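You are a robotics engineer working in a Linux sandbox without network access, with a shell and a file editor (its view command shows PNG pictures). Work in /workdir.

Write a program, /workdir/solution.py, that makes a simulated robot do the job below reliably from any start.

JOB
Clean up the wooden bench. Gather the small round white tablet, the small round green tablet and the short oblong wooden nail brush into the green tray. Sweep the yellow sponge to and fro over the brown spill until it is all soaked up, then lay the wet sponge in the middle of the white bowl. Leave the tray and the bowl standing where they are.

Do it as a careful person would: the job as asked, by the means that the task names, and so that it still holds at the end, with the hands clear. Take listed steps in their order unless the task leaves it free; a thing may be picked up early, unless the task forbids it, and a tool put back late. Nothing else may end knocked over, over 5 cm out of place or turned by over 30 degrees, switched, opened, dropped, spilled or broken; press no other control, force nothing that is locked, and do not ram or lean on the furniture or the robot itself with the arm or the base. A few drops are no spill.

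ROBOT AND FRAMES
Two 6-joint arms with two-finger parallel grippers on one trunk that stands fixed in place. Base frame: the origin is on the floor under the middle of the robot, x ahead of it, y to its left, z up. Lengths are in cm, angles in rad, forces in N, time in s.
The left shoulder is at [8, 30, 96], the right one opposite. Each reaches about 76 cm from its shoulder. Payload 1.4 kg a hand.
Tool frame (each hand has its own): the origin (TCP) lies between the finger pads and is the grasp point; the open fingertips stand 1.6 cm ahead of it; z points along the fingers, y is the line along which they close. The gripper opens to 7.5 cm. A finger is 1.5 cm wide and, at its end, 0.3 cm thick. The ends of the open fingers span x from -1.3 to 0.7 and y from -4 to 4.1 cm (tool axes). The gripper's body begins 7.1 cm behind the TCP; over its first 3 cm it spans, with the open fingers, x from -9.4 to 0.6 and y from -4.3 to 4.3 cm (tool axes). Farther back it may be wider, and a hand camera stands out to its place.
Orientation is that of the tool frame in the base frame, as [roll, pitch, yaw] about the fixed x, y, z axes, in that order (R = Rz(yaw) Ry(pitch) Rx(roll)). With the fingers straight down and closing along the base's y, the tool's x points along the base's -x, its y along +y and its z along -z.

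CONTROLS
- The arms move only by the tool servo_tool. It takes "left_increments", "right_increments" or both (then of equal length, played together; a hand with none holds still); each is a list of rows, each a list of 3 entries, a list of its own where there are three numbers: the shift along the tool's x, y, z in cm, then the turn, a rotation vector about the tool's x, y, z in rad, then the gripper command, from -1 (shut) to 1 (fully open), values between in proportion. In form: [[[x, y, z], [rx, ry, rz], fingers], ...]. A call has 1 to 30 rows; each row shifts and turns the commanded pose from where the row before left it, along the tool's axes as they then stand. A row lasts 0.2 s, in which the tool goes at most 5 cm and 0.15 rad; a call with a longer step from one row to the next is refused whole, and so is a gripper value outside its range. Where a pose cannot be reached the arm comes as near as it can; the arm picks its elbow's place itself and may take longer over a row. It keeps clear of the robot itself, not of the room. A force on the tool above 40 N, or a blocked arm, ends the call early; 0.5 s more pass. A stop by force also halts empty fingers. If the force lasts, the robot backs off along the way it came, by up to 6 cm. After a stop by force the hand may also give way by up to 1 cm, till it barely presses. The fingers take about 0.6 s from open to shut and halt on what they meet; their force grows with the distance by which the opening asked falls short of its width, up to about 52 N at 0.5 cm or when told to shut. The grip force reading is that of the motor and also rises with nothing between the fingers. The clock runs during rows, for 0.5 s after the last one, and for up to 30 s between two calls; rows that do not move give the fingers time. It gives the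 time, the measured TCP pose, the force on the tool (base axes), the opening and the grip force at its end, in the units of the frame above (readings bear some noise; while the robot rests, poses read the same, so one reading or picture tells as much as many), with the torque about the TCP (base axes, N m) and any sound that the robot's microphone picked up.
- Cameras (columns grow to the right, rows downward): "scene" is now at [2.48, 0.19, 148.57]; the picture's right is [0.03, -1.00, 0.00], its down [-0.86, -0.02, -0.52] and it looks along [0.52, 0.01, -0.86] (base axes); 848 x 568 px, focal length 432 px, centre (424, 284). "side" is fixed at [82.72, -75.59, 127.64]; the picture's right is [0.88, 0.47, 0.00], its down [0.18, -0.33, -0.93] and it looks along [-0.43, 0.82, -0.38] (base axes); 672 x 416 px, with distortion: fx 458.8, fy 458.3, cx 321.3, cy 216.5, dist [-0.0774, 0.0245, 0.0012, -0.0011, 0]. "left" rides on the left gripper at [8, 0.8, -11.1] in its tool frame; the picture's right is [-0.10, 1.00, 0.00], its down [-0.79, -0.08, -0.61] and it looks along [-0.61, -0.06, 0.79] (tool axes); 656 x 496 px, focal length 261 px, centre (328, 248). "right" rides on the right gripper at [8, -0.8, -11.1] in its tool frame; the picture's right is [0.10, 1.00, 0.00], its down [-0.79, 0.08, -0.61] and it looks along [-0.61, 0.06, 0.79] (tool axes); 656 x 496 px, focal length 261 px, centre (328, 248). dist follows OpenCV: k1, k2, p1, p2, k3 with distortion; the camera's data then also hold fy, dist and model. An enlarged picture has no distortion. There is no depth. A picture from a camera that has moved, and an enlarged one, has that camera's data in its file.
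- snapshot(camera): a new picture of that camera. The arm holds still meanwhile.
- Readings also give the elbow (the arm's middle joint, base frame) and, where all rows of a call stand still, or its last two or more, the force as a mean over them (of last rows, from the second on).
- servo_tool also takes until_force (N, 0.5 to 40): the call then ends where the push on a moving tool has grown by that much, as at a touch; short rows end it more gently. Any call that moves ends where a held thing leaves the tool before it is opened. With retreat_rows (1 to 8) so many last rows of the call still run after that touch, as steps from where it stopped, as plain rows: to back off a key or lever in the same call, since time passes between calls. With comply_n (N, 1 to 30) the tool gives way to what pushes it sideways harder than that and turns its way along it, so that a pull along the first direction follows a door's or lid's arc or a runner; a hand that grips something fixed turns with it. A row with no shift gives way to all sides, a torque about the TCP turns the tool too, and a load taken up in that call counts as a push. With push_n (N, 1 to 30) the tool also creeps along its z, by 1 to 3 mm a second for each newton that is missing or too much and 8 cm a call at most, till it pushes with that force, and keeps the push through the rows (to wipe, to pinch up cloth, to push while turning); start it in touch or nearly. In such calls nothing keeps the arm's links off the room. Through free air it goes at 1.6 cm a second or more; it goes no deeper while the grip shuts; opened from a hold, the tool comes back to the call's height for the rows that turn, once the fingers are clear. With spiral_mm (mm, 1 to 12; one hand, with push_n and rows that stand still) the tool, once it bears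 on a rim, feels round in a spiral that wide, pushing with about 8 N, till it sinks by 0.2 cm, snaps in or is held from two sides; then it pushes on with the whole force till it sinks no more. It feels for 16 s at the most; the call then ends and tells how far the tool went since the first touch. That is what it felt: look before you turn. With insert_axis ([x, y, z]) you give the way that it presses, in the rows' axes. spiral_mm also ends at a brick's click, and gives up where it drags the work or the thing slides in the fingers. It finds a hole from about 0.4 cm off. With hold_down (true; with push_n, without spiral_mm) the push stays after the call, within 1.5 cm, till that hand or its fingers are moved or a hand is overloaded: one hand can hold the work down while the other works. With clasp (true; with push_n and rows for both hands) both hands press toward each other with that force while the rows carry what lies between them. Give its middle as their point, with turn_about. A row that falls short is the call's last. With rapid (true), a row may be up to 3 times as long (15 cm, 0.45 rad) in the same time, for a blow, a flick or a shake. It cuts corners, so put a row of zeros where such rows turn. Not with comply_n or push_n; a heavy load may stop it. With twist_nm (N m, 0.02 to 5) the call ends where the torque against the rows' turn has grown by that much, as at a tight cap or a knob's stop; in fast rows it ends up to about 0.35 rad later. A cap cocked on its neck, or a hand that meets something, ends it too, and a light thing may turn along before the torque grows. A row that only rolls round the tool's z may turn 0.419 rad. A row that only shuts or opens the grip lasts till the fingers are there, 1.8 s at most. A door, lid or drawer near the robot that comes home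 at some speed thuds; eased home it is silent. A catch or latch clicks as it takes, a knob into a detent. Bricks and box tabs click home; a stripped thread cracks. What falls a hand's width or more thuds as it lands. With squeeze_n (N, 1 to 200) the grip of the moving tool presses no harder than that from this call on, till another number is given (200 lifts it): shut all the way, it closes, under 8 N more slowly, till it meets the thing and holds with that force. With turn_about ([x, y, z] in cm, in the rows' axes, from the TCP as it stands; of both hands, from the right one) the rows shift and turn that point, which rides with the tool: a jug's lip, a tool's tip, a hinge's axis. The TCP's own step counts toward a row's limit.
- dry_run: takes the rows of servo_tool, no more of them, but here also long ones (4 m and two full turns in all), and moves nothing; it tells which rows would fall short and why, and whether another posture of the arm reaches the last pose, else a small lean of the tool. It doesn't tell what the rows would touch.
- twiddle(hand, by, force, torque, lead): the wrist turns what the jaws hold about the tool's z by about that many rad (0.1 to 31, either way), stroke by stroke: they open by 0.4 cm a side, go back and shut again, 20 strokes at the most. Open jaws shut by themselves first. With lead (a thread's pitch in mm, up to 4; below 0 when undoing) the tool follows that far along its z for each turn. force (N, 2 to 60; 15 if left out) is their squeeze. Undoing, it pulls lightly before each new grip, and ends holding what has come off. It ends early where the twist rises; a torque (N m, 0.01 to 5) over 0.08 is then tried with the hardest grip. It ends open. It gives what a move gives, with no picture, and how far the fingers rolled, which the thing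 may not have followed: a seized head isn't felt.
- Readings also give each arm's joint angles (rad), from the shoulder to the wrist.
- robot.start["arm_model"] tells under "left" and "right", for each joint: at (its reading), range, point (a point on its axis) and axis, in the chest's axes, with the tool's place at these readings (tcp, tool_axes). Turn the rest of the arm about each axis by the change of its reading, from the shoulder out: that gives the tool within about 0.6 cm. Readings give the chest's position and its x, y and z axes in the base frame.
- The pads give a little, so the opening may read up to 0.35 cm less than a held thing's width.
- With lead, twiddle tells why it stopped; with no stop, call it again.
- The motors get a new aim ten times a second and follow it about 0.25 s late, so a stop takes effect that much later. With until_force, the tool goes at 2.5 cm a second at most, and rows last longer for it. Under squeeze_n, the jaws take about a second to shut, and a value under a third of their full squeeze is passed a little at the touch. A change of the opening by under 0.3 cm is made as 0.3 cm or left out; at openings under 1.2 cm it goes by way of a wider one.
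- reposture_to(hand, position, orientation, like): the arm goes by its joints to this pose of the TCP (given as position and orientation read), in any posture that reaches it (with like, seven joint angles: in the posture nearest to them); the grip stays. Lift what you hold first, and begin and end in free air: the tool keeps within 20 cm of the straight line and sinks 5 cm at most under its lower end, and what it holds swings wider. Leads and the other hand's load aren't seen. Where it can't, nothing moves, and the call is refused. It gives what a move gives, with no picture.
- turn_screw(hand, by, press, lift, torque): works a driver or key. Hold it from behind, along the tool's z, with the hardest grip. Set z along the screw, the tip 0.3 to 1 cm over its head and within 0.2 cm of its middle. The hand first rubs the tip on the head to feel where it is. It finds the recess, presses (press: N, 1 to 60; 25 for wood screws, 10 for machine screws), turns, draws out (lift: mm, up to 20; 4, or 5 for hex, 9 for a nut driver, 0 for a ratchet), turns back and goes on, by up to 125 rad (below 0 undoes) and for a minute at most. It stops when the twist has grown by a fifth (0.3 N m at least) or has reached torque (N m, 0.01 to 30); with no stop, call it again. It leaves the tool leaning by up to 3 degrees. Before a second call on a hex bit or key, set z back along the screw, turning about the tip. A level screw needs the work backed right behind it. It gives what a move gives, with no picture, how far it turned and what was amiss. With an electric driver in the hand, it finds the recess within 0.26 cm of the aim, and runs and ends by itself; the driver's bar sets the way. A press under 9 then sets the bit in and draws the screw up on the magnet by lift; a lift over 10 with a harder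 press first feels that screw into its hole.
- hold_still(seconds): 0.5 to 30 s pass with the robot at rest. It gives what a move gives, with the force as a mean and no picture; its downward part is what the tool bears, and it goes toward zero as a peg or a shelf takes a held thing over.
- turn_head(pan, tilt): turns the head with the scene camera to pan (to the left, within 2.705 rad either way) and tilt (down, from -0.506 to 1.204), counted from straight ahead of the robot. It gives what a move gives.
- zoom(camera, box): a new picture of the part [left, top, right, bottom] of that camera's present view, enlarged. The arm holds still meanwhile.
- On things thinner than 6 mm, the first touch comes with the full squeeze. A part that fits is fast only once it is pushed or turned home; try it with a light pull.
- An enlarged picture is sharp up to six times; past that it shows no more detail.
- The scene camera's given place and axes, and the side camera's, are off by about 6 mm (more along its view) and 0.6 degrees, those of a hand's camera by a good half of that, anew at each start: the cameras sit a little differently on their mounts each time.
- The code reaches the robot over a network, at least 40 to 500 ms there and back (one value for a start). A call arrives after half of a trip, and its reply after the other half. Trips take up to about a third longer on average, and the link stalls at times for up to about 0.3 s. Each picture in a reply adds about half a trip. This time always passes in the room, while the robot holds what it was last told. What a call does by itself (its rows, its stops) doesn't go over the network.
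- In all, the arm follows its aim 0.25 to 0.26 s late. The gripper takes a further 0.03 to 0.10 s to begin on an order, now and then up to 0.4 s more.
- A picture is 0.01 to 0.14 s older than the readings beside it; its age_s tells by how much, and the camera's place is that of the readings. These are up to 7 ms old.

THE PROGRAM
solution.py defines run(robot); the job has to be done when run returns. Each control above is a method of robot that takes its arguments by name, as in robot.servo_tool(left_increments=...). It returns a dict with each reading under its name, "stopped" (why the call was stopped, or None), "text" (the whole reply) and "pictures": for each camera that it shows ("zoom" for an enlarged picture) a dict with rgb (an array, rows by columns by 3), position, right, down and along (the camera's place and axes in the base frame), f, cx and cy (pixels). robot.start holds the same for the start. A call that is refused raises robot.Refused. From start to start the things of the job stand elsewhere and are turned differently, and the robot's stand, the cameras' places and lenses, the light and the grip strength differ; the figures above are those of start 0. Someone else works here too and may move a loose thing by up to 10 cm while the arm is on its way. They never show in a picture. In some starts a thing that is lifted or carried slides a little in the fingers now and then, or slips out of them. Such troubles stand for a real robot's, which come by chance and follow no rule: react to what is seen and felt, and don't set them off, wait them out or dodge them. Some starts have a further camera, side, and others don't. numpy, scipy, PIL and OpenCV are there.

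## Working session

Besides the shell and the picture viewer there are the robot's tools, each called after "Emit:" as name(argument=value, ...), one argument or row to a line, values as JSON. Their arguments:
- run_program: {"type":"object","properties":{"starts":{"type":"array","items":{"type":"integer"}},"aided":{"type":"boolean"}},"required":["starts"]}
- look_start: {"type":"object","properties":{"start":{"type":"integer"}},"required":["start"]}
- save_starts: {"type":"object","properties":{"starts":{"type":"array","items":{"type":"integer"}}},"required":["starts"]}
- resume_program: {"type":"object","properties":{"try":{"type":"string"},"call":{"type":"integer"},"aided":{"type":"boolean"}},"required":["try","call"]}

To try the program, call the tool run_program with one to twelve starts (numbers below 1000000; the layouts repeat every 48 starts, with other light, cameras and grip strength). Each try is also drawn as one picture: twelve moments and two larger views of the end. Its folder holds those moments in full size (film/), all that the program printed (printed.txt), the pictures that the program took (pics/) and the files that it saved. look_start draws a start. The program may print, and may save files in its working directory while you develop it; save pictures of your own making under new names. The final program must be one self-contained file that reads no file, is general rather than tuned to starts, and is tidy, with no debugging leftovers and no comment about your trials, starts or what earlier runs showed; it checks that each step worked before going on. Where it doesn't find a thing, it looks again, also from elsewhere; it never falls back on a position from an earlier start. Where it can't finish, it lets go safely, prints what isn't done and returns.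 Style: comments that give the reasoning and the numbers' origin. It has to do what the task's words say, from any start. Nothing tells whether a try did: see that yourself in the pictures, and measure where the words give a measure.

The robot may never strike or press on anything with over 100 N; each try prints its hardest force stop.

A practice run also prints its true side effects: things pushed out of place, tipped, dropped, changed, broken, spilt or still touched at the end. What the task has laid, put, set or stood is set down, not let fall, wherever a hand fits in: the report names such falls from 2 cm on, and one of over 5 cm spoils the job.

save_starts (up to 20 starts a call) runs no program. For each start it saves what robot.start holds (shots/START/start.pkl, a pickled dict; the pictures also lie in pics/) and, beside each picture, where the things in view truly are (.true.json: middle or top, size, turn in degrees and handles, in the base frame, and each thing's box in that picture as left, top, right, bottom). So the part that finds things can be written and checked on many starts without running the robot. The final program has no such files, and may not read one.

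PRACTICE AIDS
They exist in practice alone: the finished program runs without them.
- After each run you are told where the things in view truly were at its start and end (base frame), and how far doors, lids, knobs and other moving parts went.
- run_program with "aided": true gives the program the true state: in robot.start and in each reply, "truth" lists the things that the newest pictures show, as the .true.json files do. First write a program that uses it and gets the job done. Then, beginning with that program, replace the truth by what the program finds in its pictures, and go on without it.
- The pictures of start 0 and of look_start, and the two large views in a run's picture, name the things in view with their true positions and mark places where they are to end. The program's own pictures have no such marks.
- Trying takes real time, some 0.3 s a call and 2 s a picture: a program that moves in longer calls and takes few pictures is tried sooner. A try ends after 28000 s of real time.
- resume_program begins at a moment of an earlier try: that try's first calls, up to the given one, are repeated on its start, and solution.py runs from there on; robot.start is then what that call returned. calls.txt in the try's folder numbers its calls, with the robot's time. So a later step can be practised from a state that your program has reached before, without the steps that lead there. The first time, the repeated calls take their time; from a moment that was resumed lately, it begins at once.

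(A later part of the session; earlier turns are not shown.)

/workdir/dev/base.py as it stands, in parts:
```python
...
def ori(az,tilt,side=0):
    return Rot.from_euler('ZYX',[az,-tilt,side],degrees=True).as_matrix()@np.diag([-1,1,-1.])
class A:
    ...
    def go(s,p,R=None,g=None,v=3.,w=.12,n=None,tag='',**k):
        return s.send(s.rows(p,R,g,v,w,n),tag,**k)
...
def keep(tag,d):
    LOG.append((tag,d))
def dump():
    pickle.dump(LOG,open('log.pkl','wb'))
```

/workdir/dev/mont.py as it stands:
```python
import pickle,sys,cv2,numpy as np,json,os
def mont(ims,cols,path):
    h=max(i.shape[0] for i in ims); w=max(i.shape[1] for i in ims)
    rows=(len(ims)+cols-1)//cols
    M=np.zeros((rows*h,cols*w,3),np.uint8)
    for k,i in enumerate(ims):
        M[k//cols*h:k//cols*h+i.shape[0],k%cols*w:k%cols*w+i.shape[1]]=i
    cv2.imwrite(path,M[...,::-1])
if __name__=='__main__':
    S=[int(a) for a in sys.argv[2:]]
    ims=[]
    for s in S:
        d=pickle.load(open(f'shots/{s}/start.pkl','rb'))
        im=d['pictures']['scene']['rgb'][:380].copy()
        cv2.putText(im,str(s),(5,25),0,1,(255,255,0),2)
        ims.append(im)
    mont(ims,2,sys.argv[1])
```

```bash
cd /workdir; cat > dev/chk.py <<'E'
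import sys; sys.path.insert(0,'dev')
from mont import mont
import cv2,pickle,numpy as np
ims=[]
for n,b in (('012_zoom.png',(0,200,560,460)),('017_left.png',(90,20,650,280))):
    im=cv2.imread('runs/002_start0/pics/'+n)[...,::-1][b[1]:b[3],b[0]:b[2]]
    f=cv2.GaussianBlur(im.astype(np.float32),(0,0),1.2)+4
    l=np.log(f); a=l[...,0]-l[...,1]; c=l[...,1]-l[...,2]
    g=lambda x,s:np.repeat(np.clip(128+(x-np.median(x))*s,0,255).astype(np.uint8)[...,None],3,2)
    ims+=[im,g(a,900),g(a-0.55*c,1200)]
    print(np.median(a),np.median(c))
mont(ims,3,'dev/a.png')
E
python3 dev/chk.py
cat > dev/e2.py <<'E'
class B(A):
    def sync(s): s.p=s.mp.copy(); s.R=s.mR.copy()
def shot(robot,arm,tag):
    d=robot.snapshot(camera=arm.h); d.update(p=arm.mp.copy(),R=arm.mR.copy(),w=arm.d[arm.h+'_gripper_width']); keep(tag,d); return d
def tipto(c,R): return np.array(c,float)-R@[-.1,0,1.0]
def run(robot):
    L=B(robot,'left');R=B(robot,'right')
    L.go(L.p+[0,0,10]);R.go(R.p+[0,0,10]);R.go([18,-52,98],ori(-60,0))
    robot.turn_head(pan=0.0,tilt=0.95)
    L.go([38,5,97],ori(-35,20),g=.3)
    for c,o in [((44,2),(-35,15)),((59,3),(-27,42))]:
        Ro=ori(*o)
        L.go(tipto([*c,93],Ro),Ro); L.go(tipto([*c,88],Ro),Ro)
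        for z in np.arange(87.4,84.9,-.3): L.go(tipto([*c,z],Ro),Ro,tag='touch tipz %.1f'%z)
        print(L.d['text'][:300])
        shot(robot,L,'touch')
        L.go(tipto([*c,89],Ro),Ro,tag='up')
        d=L.go(tipto([*c,85],Ro),Ro,v=.4,until_force=8,tag='until8'); print(d['text'][-600:], 'tip z',(L.mp+L.mR@[-.1,0,1])[2])
        L.sync(); L.go(L.p,tag='still'); L.go(L.p+[0,0,5],tag='up'); 
    # green tablet
    Ro=ori(-30,46); c=np.array([62.8,-2.6,86.6])
    L.sync()
    L.go(tipto(c+[-1,.5,5],Ro),Ro,g=.45); shot(robot,L,'g5'); L.sync()
    L.go(tipto(c+[0,0,2.2],Ro),Ro); shot(robot,L,'g2'); L.sync()
    L.go(tipto(c+[0,0,-.2],Ro),Ro,v=1); shot(robot,L,'g0')
    L.go(L.p,g=-1,n=6,squeeze_n=20,tag='shut'); shot(robot,L,'gshut')
    L.go(L.p+[-4,2,8],tag='lift'); shot(robot,L,'glift')
    Ro=ori(0,20)
    L.go([48,25,97],ori(-5,25)); L.go(tipto([51,34,95],ori(0,25)),ori(0,25)); shot(robot,L,'overtray')
    for z in [90,88.5,88,87.6,87.2,86.8,86.4]: L.go(tipto([51,34,z],Ro),Ro,tag='down %.1f'%z)
    shot(robot,L,'down'); L.go(L.p,g=.3,n=4); L.go(tipto([49,34,96],Ro),Ro);shot(robot,L,'left')
    L.go([18,52,98],ori(60,0))
    # sponge
    Ro=ori(10,30); c=np.array([57,-20,87.7])
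    R.go([40,-30,98],ori(0,20)); R.go(tipto(c+[-2,0,8],Ro),Ro); shot(robot,R,'s8'); R.sync()
    R.go(tipto(c+[0,0,3.3],Ro),Ro); shot(robot,R,'s3'); R.sync()
    R.go(tipto(c+[0,0,-.2],Ro),Ro,v=1); shot(robot,R,'s0')
    R.go(R.p,g=-1,n=8,squeeze_n=10,tag='shut'); print(R.d['text'][-400:]); shot(robot,R,'sshut')
    R.go(R.p+[0,0,3],tag='lift'); shot(robot,R,'slift')
    z=R.p[2]-3
    R.go([52,-14,z+3],ori(20,30))
    def look(tag):
        keep(tag,robot.zoom(camera='scene',box=[390,200,600,340]))
    for dz in [1,.5,0,-.4]: R.go([52,-14,z+dz],tag='down %.1f'%dz)
    look('w0')
    R.go([52,-8,z-.4],v=1,tag='wipe'); look('w1')
    R.go([52,-14,z-.4],v=1,tag='wipe'); look('w2')
    R.go([50,-4,z-.4],v=1,tag='wipe'); look('w3')
    R.go([50,-14,z-.4],v=1,tag='wipe'); look('w4')
    R.go(R.p+[0,-6,6]); look('w5'); shot(robot,R,'after')
    dump()
E
cat dev/base.py dev/e2.py > solution.py
```

```text
0.21405768 0.34920096
0.20288205 0.32621694
```

View /workdir/dev/a.png

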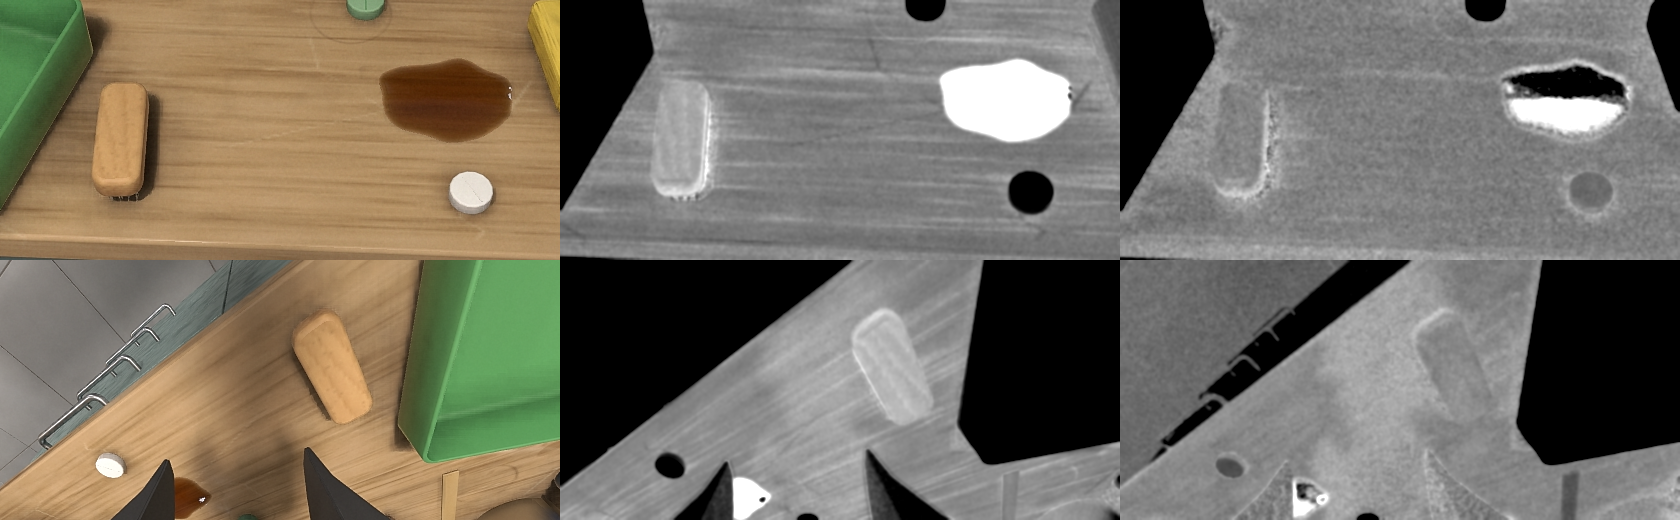

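Emit:
run_program(
  starts=[0],
  aided=true,
)

```text
start 0: the program ran to its end; ended at 92 s after 90 calls; force stops 0; side effects: yellow sponge is still touched; picture: runs/003_start0/film.png
truly, at the start (base frame, cm): descaling tablet middle [43.9, -10.4, 86.6], turned 32.0 degrees; peg tray top [51.2, 34.5, 86.4], turned 74.0 degrees; toilet tablet middle [62.8, -2.6, 86.6], turned -179.0 degrees; nail brush middle [46.5, 15.6, 87.7], turned 4.0 degrees; cleaning sponge middle [57.0, -20.0, 87.7]; manicure bowl top [50.4, -34.7, 86.4], turned 91.0 degrees; manicure bowl middle [50.4, -34.7, 88.3], turned 91.0 degrees; peg tray middle [51.2, 34.5, 89.0], turned 74.0 degrees; right bench top drawer middle [58.8, -18.0, 73.6], slid to 0.0 (shut 0.0, open 34.3); right bench second drawer middle [58.7, -18.0, 59.3], slid to 0.0 (shut 0.0, open 34.3); bench cupboard right door middle [41.9, 27.1, 45.8], turned to 0.0 degrees (shut 0.0, open 100.0); wax spatula middle [75.0, 23.5, 86.1], turned -94.0 degrees
truly, at the end (base frame, cm): descaling tablet middle [43.9, -10.4, 86.6], turned 31.0 degrees; peg tray top [51.2, 34.5, 86.4], turned 74.0 degrees; toilet tablet middle [50.8, 33.9, 87.0], turned -147.0 degrees; nail brush middle [46.5, 15.6, 87.7], turned 4.0 degrees; cleaning sponge middle [50.2, -19.8, 91.7]; manicure bowl top [50.4, -34.7, 86.4], turned 91.0 degrees; manicure bowl middle [50.4, -34.7, 88.3], turned 91.0 degrees; right bench top drawer middle [58.8, -18.0, 73.6], slid to 0.0 (shut 0.0, open 34.3); face cloth middle [78.3, -9.2, 86.3], its own corners [[67.6, 0.5, 86.5], [68.4, -19.2, 86.3], [88.3, -18.5, 86.3], [87.5, 1.2, 86.4]], 100% lying open; curd soap bar middle [79.5, -32.0, 87.3], turned -86.0 degrees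; right bench second drawer middle [58.7, -18.0, 59.3], slid to 0.0 (shut 0.0, open 34.3); peg tray middle [51.2, 34.5, 89.0], turned 74.0 degrees; powder brush middle [79.0, 7.4, 87.4], turned -85.0 degrees; hair dryer middle [95.9, -28.2, 89.6], turned -90.0 degrees
truly, parts that move: right bench top drawer slides from 0 (shut) to 343 (open) mm: 0 at the start, 0 to 0 on the way, 0 at the end; right bench second drawer slides from 0 (shut) to 343 (open) mm: 0 at the start, 0 to 0 on the way, 0 at the end; bench cupboard right door turns from 0 (shut) to 100 (open) degrees: 0 at the start, 0 to 0 on the way, 0 at the end; brush washer button button slides from 0 (shut) to 3 (open) mm: -0 at the start, -0 to -0 on the way, -0 at the end; hair dryer slide switch slides from 0 (shut) to 24 (open) mm: 0 at the start, 0 to 0 on the way, 0 at the end
.6, -0.8] w 4.86 0.1 None []
 right t 66.2 cmd [ 40. -30.  98.] err [-0.9   0.52 -0.26] rot [0.36 0.52 0.1 ] F [-6.7, 0.1, -2.5] w 7.49 0.1 None []
 right t 68.0 cmd [ 54.42 -20.1   96.52] err [-0.66  0.49  0.16] rot [ 0.13 -0.    0.31] F [-10.0, -2.3, -3.1] w 7.49 0.0 None []
 right t 69.1 cmd [ 56.42 -20.1   91.82] err [0.11 0.23 0.1 ] rot [-0.06 -0.09 -0.04] F [-8.4, -1.0, -0.6] w 7.49 0.1 None []
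 right t 70.7 cmd [ 56.42 -20.1   88.32] err [ 0.25 -0.04  0.5 ] rot [-0.   -0.72 -0.19] F [-2.0, 0.5, 1.3] w 7.49 0.0 None []
shut right t 75.0 cmd [ 56.42 -20.1   88.32] err [ 0.22 -0.01  0.15] rot [-0.01 -0.37  0.07] F [-0.8, 1.0, 1.0] w 4.86 6.0 None []
9, 0.27, 1.39]
right_torque: [-0.05, 0.11, -0.03]
right_gripper_width: 4.86
right_gripper_force: 6.0
right_joint angles: [0.195, 0.677, 0.0, 1.339, 0.593, 1.583, 0.016]
right_elbow: [24.21, -26.39, 116.61]
right joints allow a turn about the tool's z of: [2.094, -2.094]
chest position: [0.01, 0.01, 96.0]
chest axes: [[1.0, 0.0, 0.0], [0.0, 1.0, 0.0], [0.0, 0.0, 1.0]]
head pan, tilt: [0.002, 0.951]
lift right t 76.5 cmd [ 56.42 -20.1   91.32] err [-0.13 -0.09 -1.24] rot [-0.38  1.13  0.02] F [-0.9, -0.2, -1.5] w 4.58 6.6 None []
 right t 78.0 cmd [ 52.   -14.    91.32] err [-0.02 -0.41 -1.03] rot [-0.43  1.1  -0.44] F [5.4, 1.8, 0.1] w 4.58 7.0 None []
down 1.0 right t 78.8 cmd [ 52.   -14.    89.32] err [ 0.29 -0.19  0.06] rot [ 0.09 -0.17 -0.3 ] F [2.9, 0.2, 2.7] w 4.58 6.7 None []
down 0.5 right t 79.6 cmd [ 52.   -14.    88.82] err [ 0.21 -0.24  0.18] rot [ 0.09 -0.17 -0.3 ] F [0.3, -0.3, 1.7] w 4.58 6.4 None []
down 0.0 right t 80.4 cmd [ 52.   -14.    88.32] err [ 0.28 -0.23  0.35] rot [ 0.15 -0.34 -0.3 ] F [0.3, 0.1, 1.6] w 4.58 6.1 None []
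down -0.4 right t 81.2 cmd [ 52.   -14.    87.92] err [ 0.33 -0.25  0.54] rot [ 0.27 -0.66 -0.35] F [0.2, 1.8, 3.8] w 4.58 6.8 None []
wipe right t 83.1 cmd [52.   -8.   87.92] err [ 0.69 -0.75  0.6 ] rot [-0.15 -1.54 -0.31] F [-0.6, -2.1, 1.6] w 4.58 6.9 None []
wipe right t 85.1 cmd [ 52.   -14.    87.92] err [0.85 1.14 0.43] rot [ 2.19 -1.79  0.68] F [5.1, 3.5, 1.8] w 4.58 6.9 None []
wipe right t 88.0 cmd [50.   -4.   87.92] err [ 0.69 -0.68  0.65] rot [ 0.03 -1.6  -0.22] F [-7.0, -5.3, 0.5] w 4.58 6.5 None []
wipe right t 90.8 cmd [ 50.   -14.    87.92] err [0.79 1.13 0.44] rot [ 2.17 -1.74  0.68] F [4.2, 4.7, 1.8] w 4.58 6.7 None []
 right t 92.2 cmd [ 50.   -20.    93.92] err [-0.06 -0.05 -1.3 ] rot [-0.46  1.03 -0.24] F [-4.4, 0.1, -2.8] w 4.58 6.9 None []
```

```bash
cd /workdir; grep -v -E '^(left|right)_|^chest|^head|joints allow' runs/003_start0/printed.txt | cut -c1-175 | sed 's/ None \[\]//; s/ left t//' | head -84
cat > dev/show.py <<'E'
import sys; sys.path.insert(0,'dev')
from mont import mont
import pickle,cv2
L=pickle.load(open(sys.argv[1]+'/log.pkl','rb')); tags=sys.argv[4:]; sc=float(sys.argv[3]); ims=[]
for t,d in L:
    if t in tags:
        im=cv2.resize(list(d['pictures'].values())[0]['rgb'],None,fx=sc,fy=sc,interpolation=cv2.INTER_AREA); cv2.putText(im,t,(5,20),0,.7,(255,0,0),2); ims.append(im)
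mont(ims,4 if len(ims)>6 else 3,sys.argv[2])
E
python3 dev/show.py runs/003_start0 dev/a.png .65 touch g5 g2 g0 gshut glift down s8 s3 s0 slift;python3 dev/show.py runs/003_start0 dev/b.png .6 w0 w1 w2 w3 w4 w5
```

```text
 1.4 cmd [30.6  30.23 98.57] err [-0.04 -0.04 -0.41] rot [-0.    0.74 -0.06] F [-0.2, 0.8, -2.2] w 7.49 0.0
 right t 2.8 cmd [ 30.66 -29.87  98.48] err [-0.1  -0.01 -0.5 ] rot [-0.    0.8  -0.06] F [0.2, 0.6, -3.0] w 7.49 0.1
 right t 5.2 cmd [ 18. -52.  98.] err [-0.2   0.43 -0.07] rot [0.22 0.09 0.38] F [-2.2, 5.5, -1.8] w 7.49 0.1
 8.8 cmd [38.  5. 97.] err [-0.14  0.23  0.08] rot [-0.06  0.25  0.63] F [-5.8, 6.0, -3.6] w 4.9 0.1
 9.9 cmd [43.71  2.2  93.94] err [-0.08 -0.19  0.18] rot [-0.14 -0.55  0.01] F [-8.6, 5.7, -3.7] w 4.9 0.1
 10.9 cmd [43.71  2.2  88.94] err [ 0.15 -0.28  0.65] rot [-0.15 -0.75  0.1 ] F [2.4, -1.5, 1.9] w 4.9 0.1
touch tipz 87.4 11.7 cmd [43.71  2.2  88.34] err [ 0.11 -0.21  0.69] rot [-0.08 -0.66  0.1 ] F [-1.0, 0.5, 2.1] w 4.9 0.0
touch tipz 87.1 12.5 cmd [43.71  2.2  88.04] err [ 0.12 -0.23  0.64] rot [-0.08 -0.66  0.1 ] F [1.6, -1.9, 2.0] w 4.9 0.1
touch tipz 86.8 13.3 cmd [43.71  2.2  87.74] err [-0.01 -0.13  0.54] rot [ 0.02 -0.52  0.1 ] F [0.8, 0.4, 2.1] w 4.9 0.0
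touch tipz 86.5 14.1 cmd [43.71  2.2  87.44] err [ 0.03 -0.15  0.6 ] rot [-0.13 -0.62  0.09] F [0.2, -0.6, 2.3] w 4.9 0.3
touch tipz 86.2 14.9 cmd [43.71  2.2  87.14] err [ 0.08 -0.15  0.79] rot [-0.19 -0.72  0.09] F [0.7, -2.3, 3.9] w 4.9 0.2
touch tipz 85.9 15.7 cmd [43.71  2.2  86.84] err [ 0.08 -0.16  1.08] rot [-0.19 -0.72  0.09] F [3.6, -4.2, 6.8] w 4.9 0.0
touch tipz 85.6 16.5 cmd [43.71  2.2  86.54] err [ 0.08 -0.16  1.37] rot [-0.18 -0.8   0.1 ] F [5.3, -5.3, 7.3] w 4.9 0.1
touch tipz 85.3 17.3 cmd [43.71  2.2  86.24] err [ 0.08 -0.16  1.65] rot [-0.25 -0.89  0.1 ] F [3.5, -5.9, 9.1] w 4.9 0.0
touch tipz 85.0 18.1 cmd [43.71  2.2  85.94] err [ 0.07 -0.16  1.94] rot [-0.42 -1.05  0.09] F [4.8, -3.8, 9.1] w 4.9 0.0
time_s: 18.1
up 19.3 cmd [43.71  2.2  89.94] err [-0.08 -0.03 -0.06] rot [ 0.1  -0.3  -0.03] F [-4.6, 3.3, -1.2] w 4.9 0.1
until8 21.8 cmd [43.71  2.2  85.94] err [-0.07 -0.08  2.01] rot [-0.07 -0.45  0.07] F [-3.2, 1.9, -1.2] w 4.9 0.0 stopped in row 9 (left hand): the force on the tool ch
[-3.14, 0.0, 2.101]
stopped in row 9 (left hand): the force on the tool changed by as much as was asked; the commanded pose now lies on the row's line, as far along as the tool got tip z 87.01254
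still 22.6 cmd [43.64  2.12 87.95] err [0.   0.03 0.01] rot [0.07 0.09 0.  ] F [-2.1, 2.0, -0.8] w 4.9 0.2
up 23.6 cmd [43.64  2.12 92.95] err [-0.12  0.18 -0.46] rot [ 0.53  0.75 -0.06] F [-4.7, 2.8, -2.5] w 4.9 0.0
 25.1 cmd [58.34  3.34 93.68] err [-0.2   0.06 -0.17] rot [ 0.34  0.73 -0.1 ] F [-6.2, 2.2, -1.1] w 4.9 0.1
 26.1 cmd [58.34  3.34 88.68] err [ 0.23 -0.18  0.63] rot [-0.03 -0.11 -0.05] F [2.0, -1.3, 2.9] w 4.9 0.1
touch tipz 87.4 26.9 cmd [58.34  3.34 88.08] err [ 0.13 -0.13  0.62] rot [-0.02  0.01 -0.1 ] F [0.5, -0.5, 1.5] w 4.9 0.1
touch tipz 87.1 27.7 cmd [58.34  3.34 87.78] err [ 0.18 -0.12  0.76] rot [-0.1  -0.14 -0.04] F [-0.2, -0.6, 2.1] w 4.9 0.1
touch tipz 86.8 28.5 cmd [58.34  3.34 87.48] err [ 0.15 -0.11  0.68] rot [-0.04 -0.11  0.05] F [-4.6, 1.6, 2.0] w 4.9 0.1
touch tipz 86.5 29.3 cmd [58.34  3.34 87.18] err [ 0.17 -0.14  0.84] rot [-0.12 -0.19 -0.04] F [-0.3, -0.1, 3.0] w 4.9 0.1
touch tipz 86.2 30.1 cmd [58.34  3.34 86.88] err [ 0.17 -0.17  1.12] rot [-0.19 -0.22 -0.08] F [1.9, -2.2, 5.0] w 4.9 0.0
touch tipz 85.9 30.9 cmd [58.34  3.34 86.58] err [ 0.18 -0.17  1.39] rot [-0.3  -0.16 -0.2 ] F [3.2, -1.2, 6.1] w 4.9 0.1
touch tipz 85.6 31.7 cmd [58.34  3.34 86.28] err [ 0.2  -0.21  1.66] rot [-0.3  -0.16 -0.2 ] F [3.9, -1.9, 8.3] w 4.9 0.1
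touch tipz 85.3 32.5 cmd [58.34  3.34 85.98] err [ 0.19 -0.22  1.93] rot [-0.51 -0.19 -0.35] F [2.9, -1.2, 8.1] w 4.9 0.0
touch tipz 85.0 33.3 cmd [58.34  3.34 85.68] err [ 0.22 -0.14  2.22] rot [-0.73 -0.27 -0.28] F [0.3, -0.2, 9.4] w 4.9 0.2
time_s: 33.3
r
up 34.5 cmd [58.34  3.34 89.68] err [-0.03 -0.06 -0.45] rot [-0.04  0.92 -0.31] F [-3.6, 1.6, -1.8] w 4.9 0.0
until8 37.0 cmd [58.34  3.34 85.68] err [-0.09  0.    2.35] rot [-0.12  0.77 -0.31] F [-2.9, 1.7, 0.6] w 4.9 0.2 stopped in row 10 (left hand): the force on the tool ch
on: [-3.14, 0.0, 2.1]
stopped in row 10 (left hand): the force on the tool changed by as much as was asked; the commanded pose now lies on the row's line, as far along as the tool got tip z 87.3456
still 37.8 cmd [58.25  3.34 88.03] err [0.03 0.03 0.01] rot [0. 0. 0.] F [-1.2, 0.2, 0.9] w 4.9 0.1
up 38.8 cmd [58.25  3.34 93.03] err [-0.04  0.01 -1.43] rot [ 0.44  0.87 -0.11] F [-0.7, 0.4, -3.9] w 4.9 0.1
 39.8 cmd [61.12 -1.71 92.22] err [0.25 0.11 1.84] rot [-0.56 -1.41  0.46] F [-13.1, 7.5, -3.1] w 5.41 0.1
 41.0 cmd [62.12 -2.21 89.42] err [-0.04  0.09  0.42] rot [ 0.09 -0.13  0.26] F [0.1, 0.1, 1.7] w 5.41 0.0
 42.3 cmd [62.12 -2.21 87.02] err [ 0.19 -0.08  1.04] rot [-0.38 -0.45 -0.11] F [-3.4, 2.5, 3.6] w 5.38 0.0
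shut 45.5 cmd [62.12 -2.21 87.02] err [ 0.43 -0.5   1.02] rot [-1.47 -1.48 -0.57] F [3.3, -1.7, 2.5] w 2.94 15.5
lift 47.0 cmd [58.12 -0.21 95.02] err [ 0.26 -0.07 -1.35] rot [-0.12  0.39 -0.43] F [12.1, -5.9, 2.3] w 2.94 16.1
 49.8 cmd [48. 25. 97.] err [ 0.34 -0.24 -0.96] rot [ 0.23  0.46 -0.51] F [5.3, -1.7, 1.1] w 2.94 15.9
 51.2 cmd [50.49 34.   95.86] err [ 0.14  0.   -0.51] rot [0.55 0.3  0.11] F [-9.7, -0.8, -3.7] w 2.94 16.4
down 90.0 52.3 cmd [50.56 34.   90.91] err [ 0.33 -0.04 -0.02] rot [ 0.14  0.   -0.21] F [-1.2, -0.7, 0.9] w 2.94 15.8
down 88.5 53.1 cmd [50.56 34.   89.41] err [ 0.34 -0.05 -0.03] rot [ 0.19 -0.11 -0.25] F [2.3, -0.2, 2.4] w 2.94 16.0
down 88.0 53.9 cmd [50.56 34.   88.91] err [ 0.31 -0.09 -0.07] rot [ 0.19 -0.05 -0.36] F [0.1, 0.6, 1.5] w 2.94 15.5
down 87.6 54.7 cmd [50.56 34.   88.51] err [ 0.33 -0.1   0.29] rot [ 0.19 -0.05 -0.36] F [1.4, -0.7, 5.6] w 2.94 16.0
down 87.2 55.5 cmd [50.56 34.   88.11] err [ 0.35 -0.07  0.65] rot [ 0.19 -0.17 -0.36] F [5.3, 0.5, 6.7] w 2.94 16.4
down 86.8 56.3 cmd [50.56 34.   87.71] err [ 0.35 -0.07  1.03] rot [ 0.19 -0.57 -0.36] F [2.8, 0.5, 8.6] w 2.94 16.2
down 86.4 57.1 cmd [50.56 34.   87.31] err [ 0.36 -0.02  1.4 ] rot [ 0.3  -0.68 -0.21] F [3.1, 0.6, 9.9] w 2.94 15.5
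 58.8 cmd [50.56 34.   87.31] err [ 0.28 -0.03  0.78] rot [ 0.3  -0.8  -0.15] F [-3.5, -0.6, 5.1] w 4.86 0.1
 60.2 cmd [48.56 34.   96.91] err [ 0.14 -0.15 -1.46] rot [ 0.09  0.98 -0.18] F [-2.1, -1.6, -1.7] w 4.86 0.1
 63.4 cmd [18. 52. 98.] err [ 0.52 -0.16 -0.23] rot [ 0.28  0.14 -0.38] F [0.0, -2.6, -0.8] w 4.86 0.1
 right t 66.2 cmd [ 40. -30.  98.] err [-0.9   0.52 -0.26] rot [0.36 0.52 0.1 ] F [-6.7, 0.1, -2.5] w 7.49 0.1
 right t 68.0 cmd [ 54.42 -20.1   96.52] err [-0.66  0.49  0.16] rot [ 0.13 -0.    0.31] F [-10.0, -2.3, -3.1] w 7.49 0.0
 right t 69.1 cmd [ 56.42 -20.1   91.82] err [0.11 0.23 0.1 ] rot [-0.06 -0.09 -0.04] F [-8.4, -1.0, -0.6] w 7.49 0.1
 right t 70.7 cmd [ 56.42 -20.1   88.32] err [ 0.25 -0.04  0.5 ] rot [-0.   -0.72 -0.19] F [-2.0, 0.5, 1.3] w 7.49 0.0
shut right t 75.0 cmd [ 56.42 -20.1   88.32] err [ 0.22 -0.01  0.15] rot [-0.01 -0.37  0.07] F [-0.8, 1.0, 1.0] w 4.86 6.0
9, 0.27, 1.39]
lift right t 76.5 cmd [ 56.42 -20.1   91.32] err [-0.13 -0.09 -1.24] rot [-0.38  1.13  0.02] F [-0.9, -0.2, -1.5] w 4.58 6.6
 right t 78.0 cmd [ 52.   -14.    91.32] err [-0.02 -0.41 -1.03] rot [-0.43  1.1  -0.44] F [5.4, 1.8, 0.1] w 4.58 7.0
down 1.0 right t 78.8 cmd [ 52.   -14.    89.32] err [ 0.29 -0.19  0.06] rot [ 0.09 -0.17 -0.3 ] F [2.9, 0.2, 2.7] w 4.58 6.7
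down 0.5 right t 79.6 cmd [ 52.   -14.    88.82] err [ 0.21 -0.24  0.18] rot [ 0.09 -0.17 -0.3 ] F [0.3, -0.3, 1.7] w 4.58 6.4
down 0.0 right t 80.4 cmd [ 52.   -14.    88.32] err [ 0.28 -0.23  0.35] rot [ 0.15 -0.34 -0.3 ] F [0.3, 0.1, 1.6] w 4.58 6.1
down -0.4 right t 81.2 cmd [ 52.   -14.    87.92] err [ 0.33 -0.25  0.54] rot [ 0.27 -0.66 -0.35] F [0.2, 1.8, 3.8] w 4.58 6.8
wipe right t 83.1 cmd [52.   -8.   87.92] err [ 0.69 -0.75  0.6 ] rot [-0.15 -1.54 -0.31] F [-0.6, -2.1, 1.6] w 4.58 6.9
wipe right t 85.1 cmd [ 52.   -14.    87.92] err [0.85 1.14 0.43] rot [ 2.19 -1.79  0.68] F [5.1, 3.5, 1.8] w 4.58 6.9
wipe right t 88.0 cmd [50.   -4.   87.92] err [ 0.69 -0.68  0.65] rot [ 0.03 -1.6  -0.22] F [-7.0, -5.3, 0.5] w 4.58 6.5
wipe right t 90.8 cmd [ 50.   -14.    87.92] err [0.79 1.13 0.44] rot [ 2.17 -1.74  0.68] F [4.2, 4.7, 1.8] w 4.58 6.7
 right t 92.2 cmd [ 50.   -20.    93.92] err [-0.06 -0.05 -1.3 ] rot [-0.46  1.03 -0.24] F [-4.4, 0.1, -2.8] w 4.58 6.9
```

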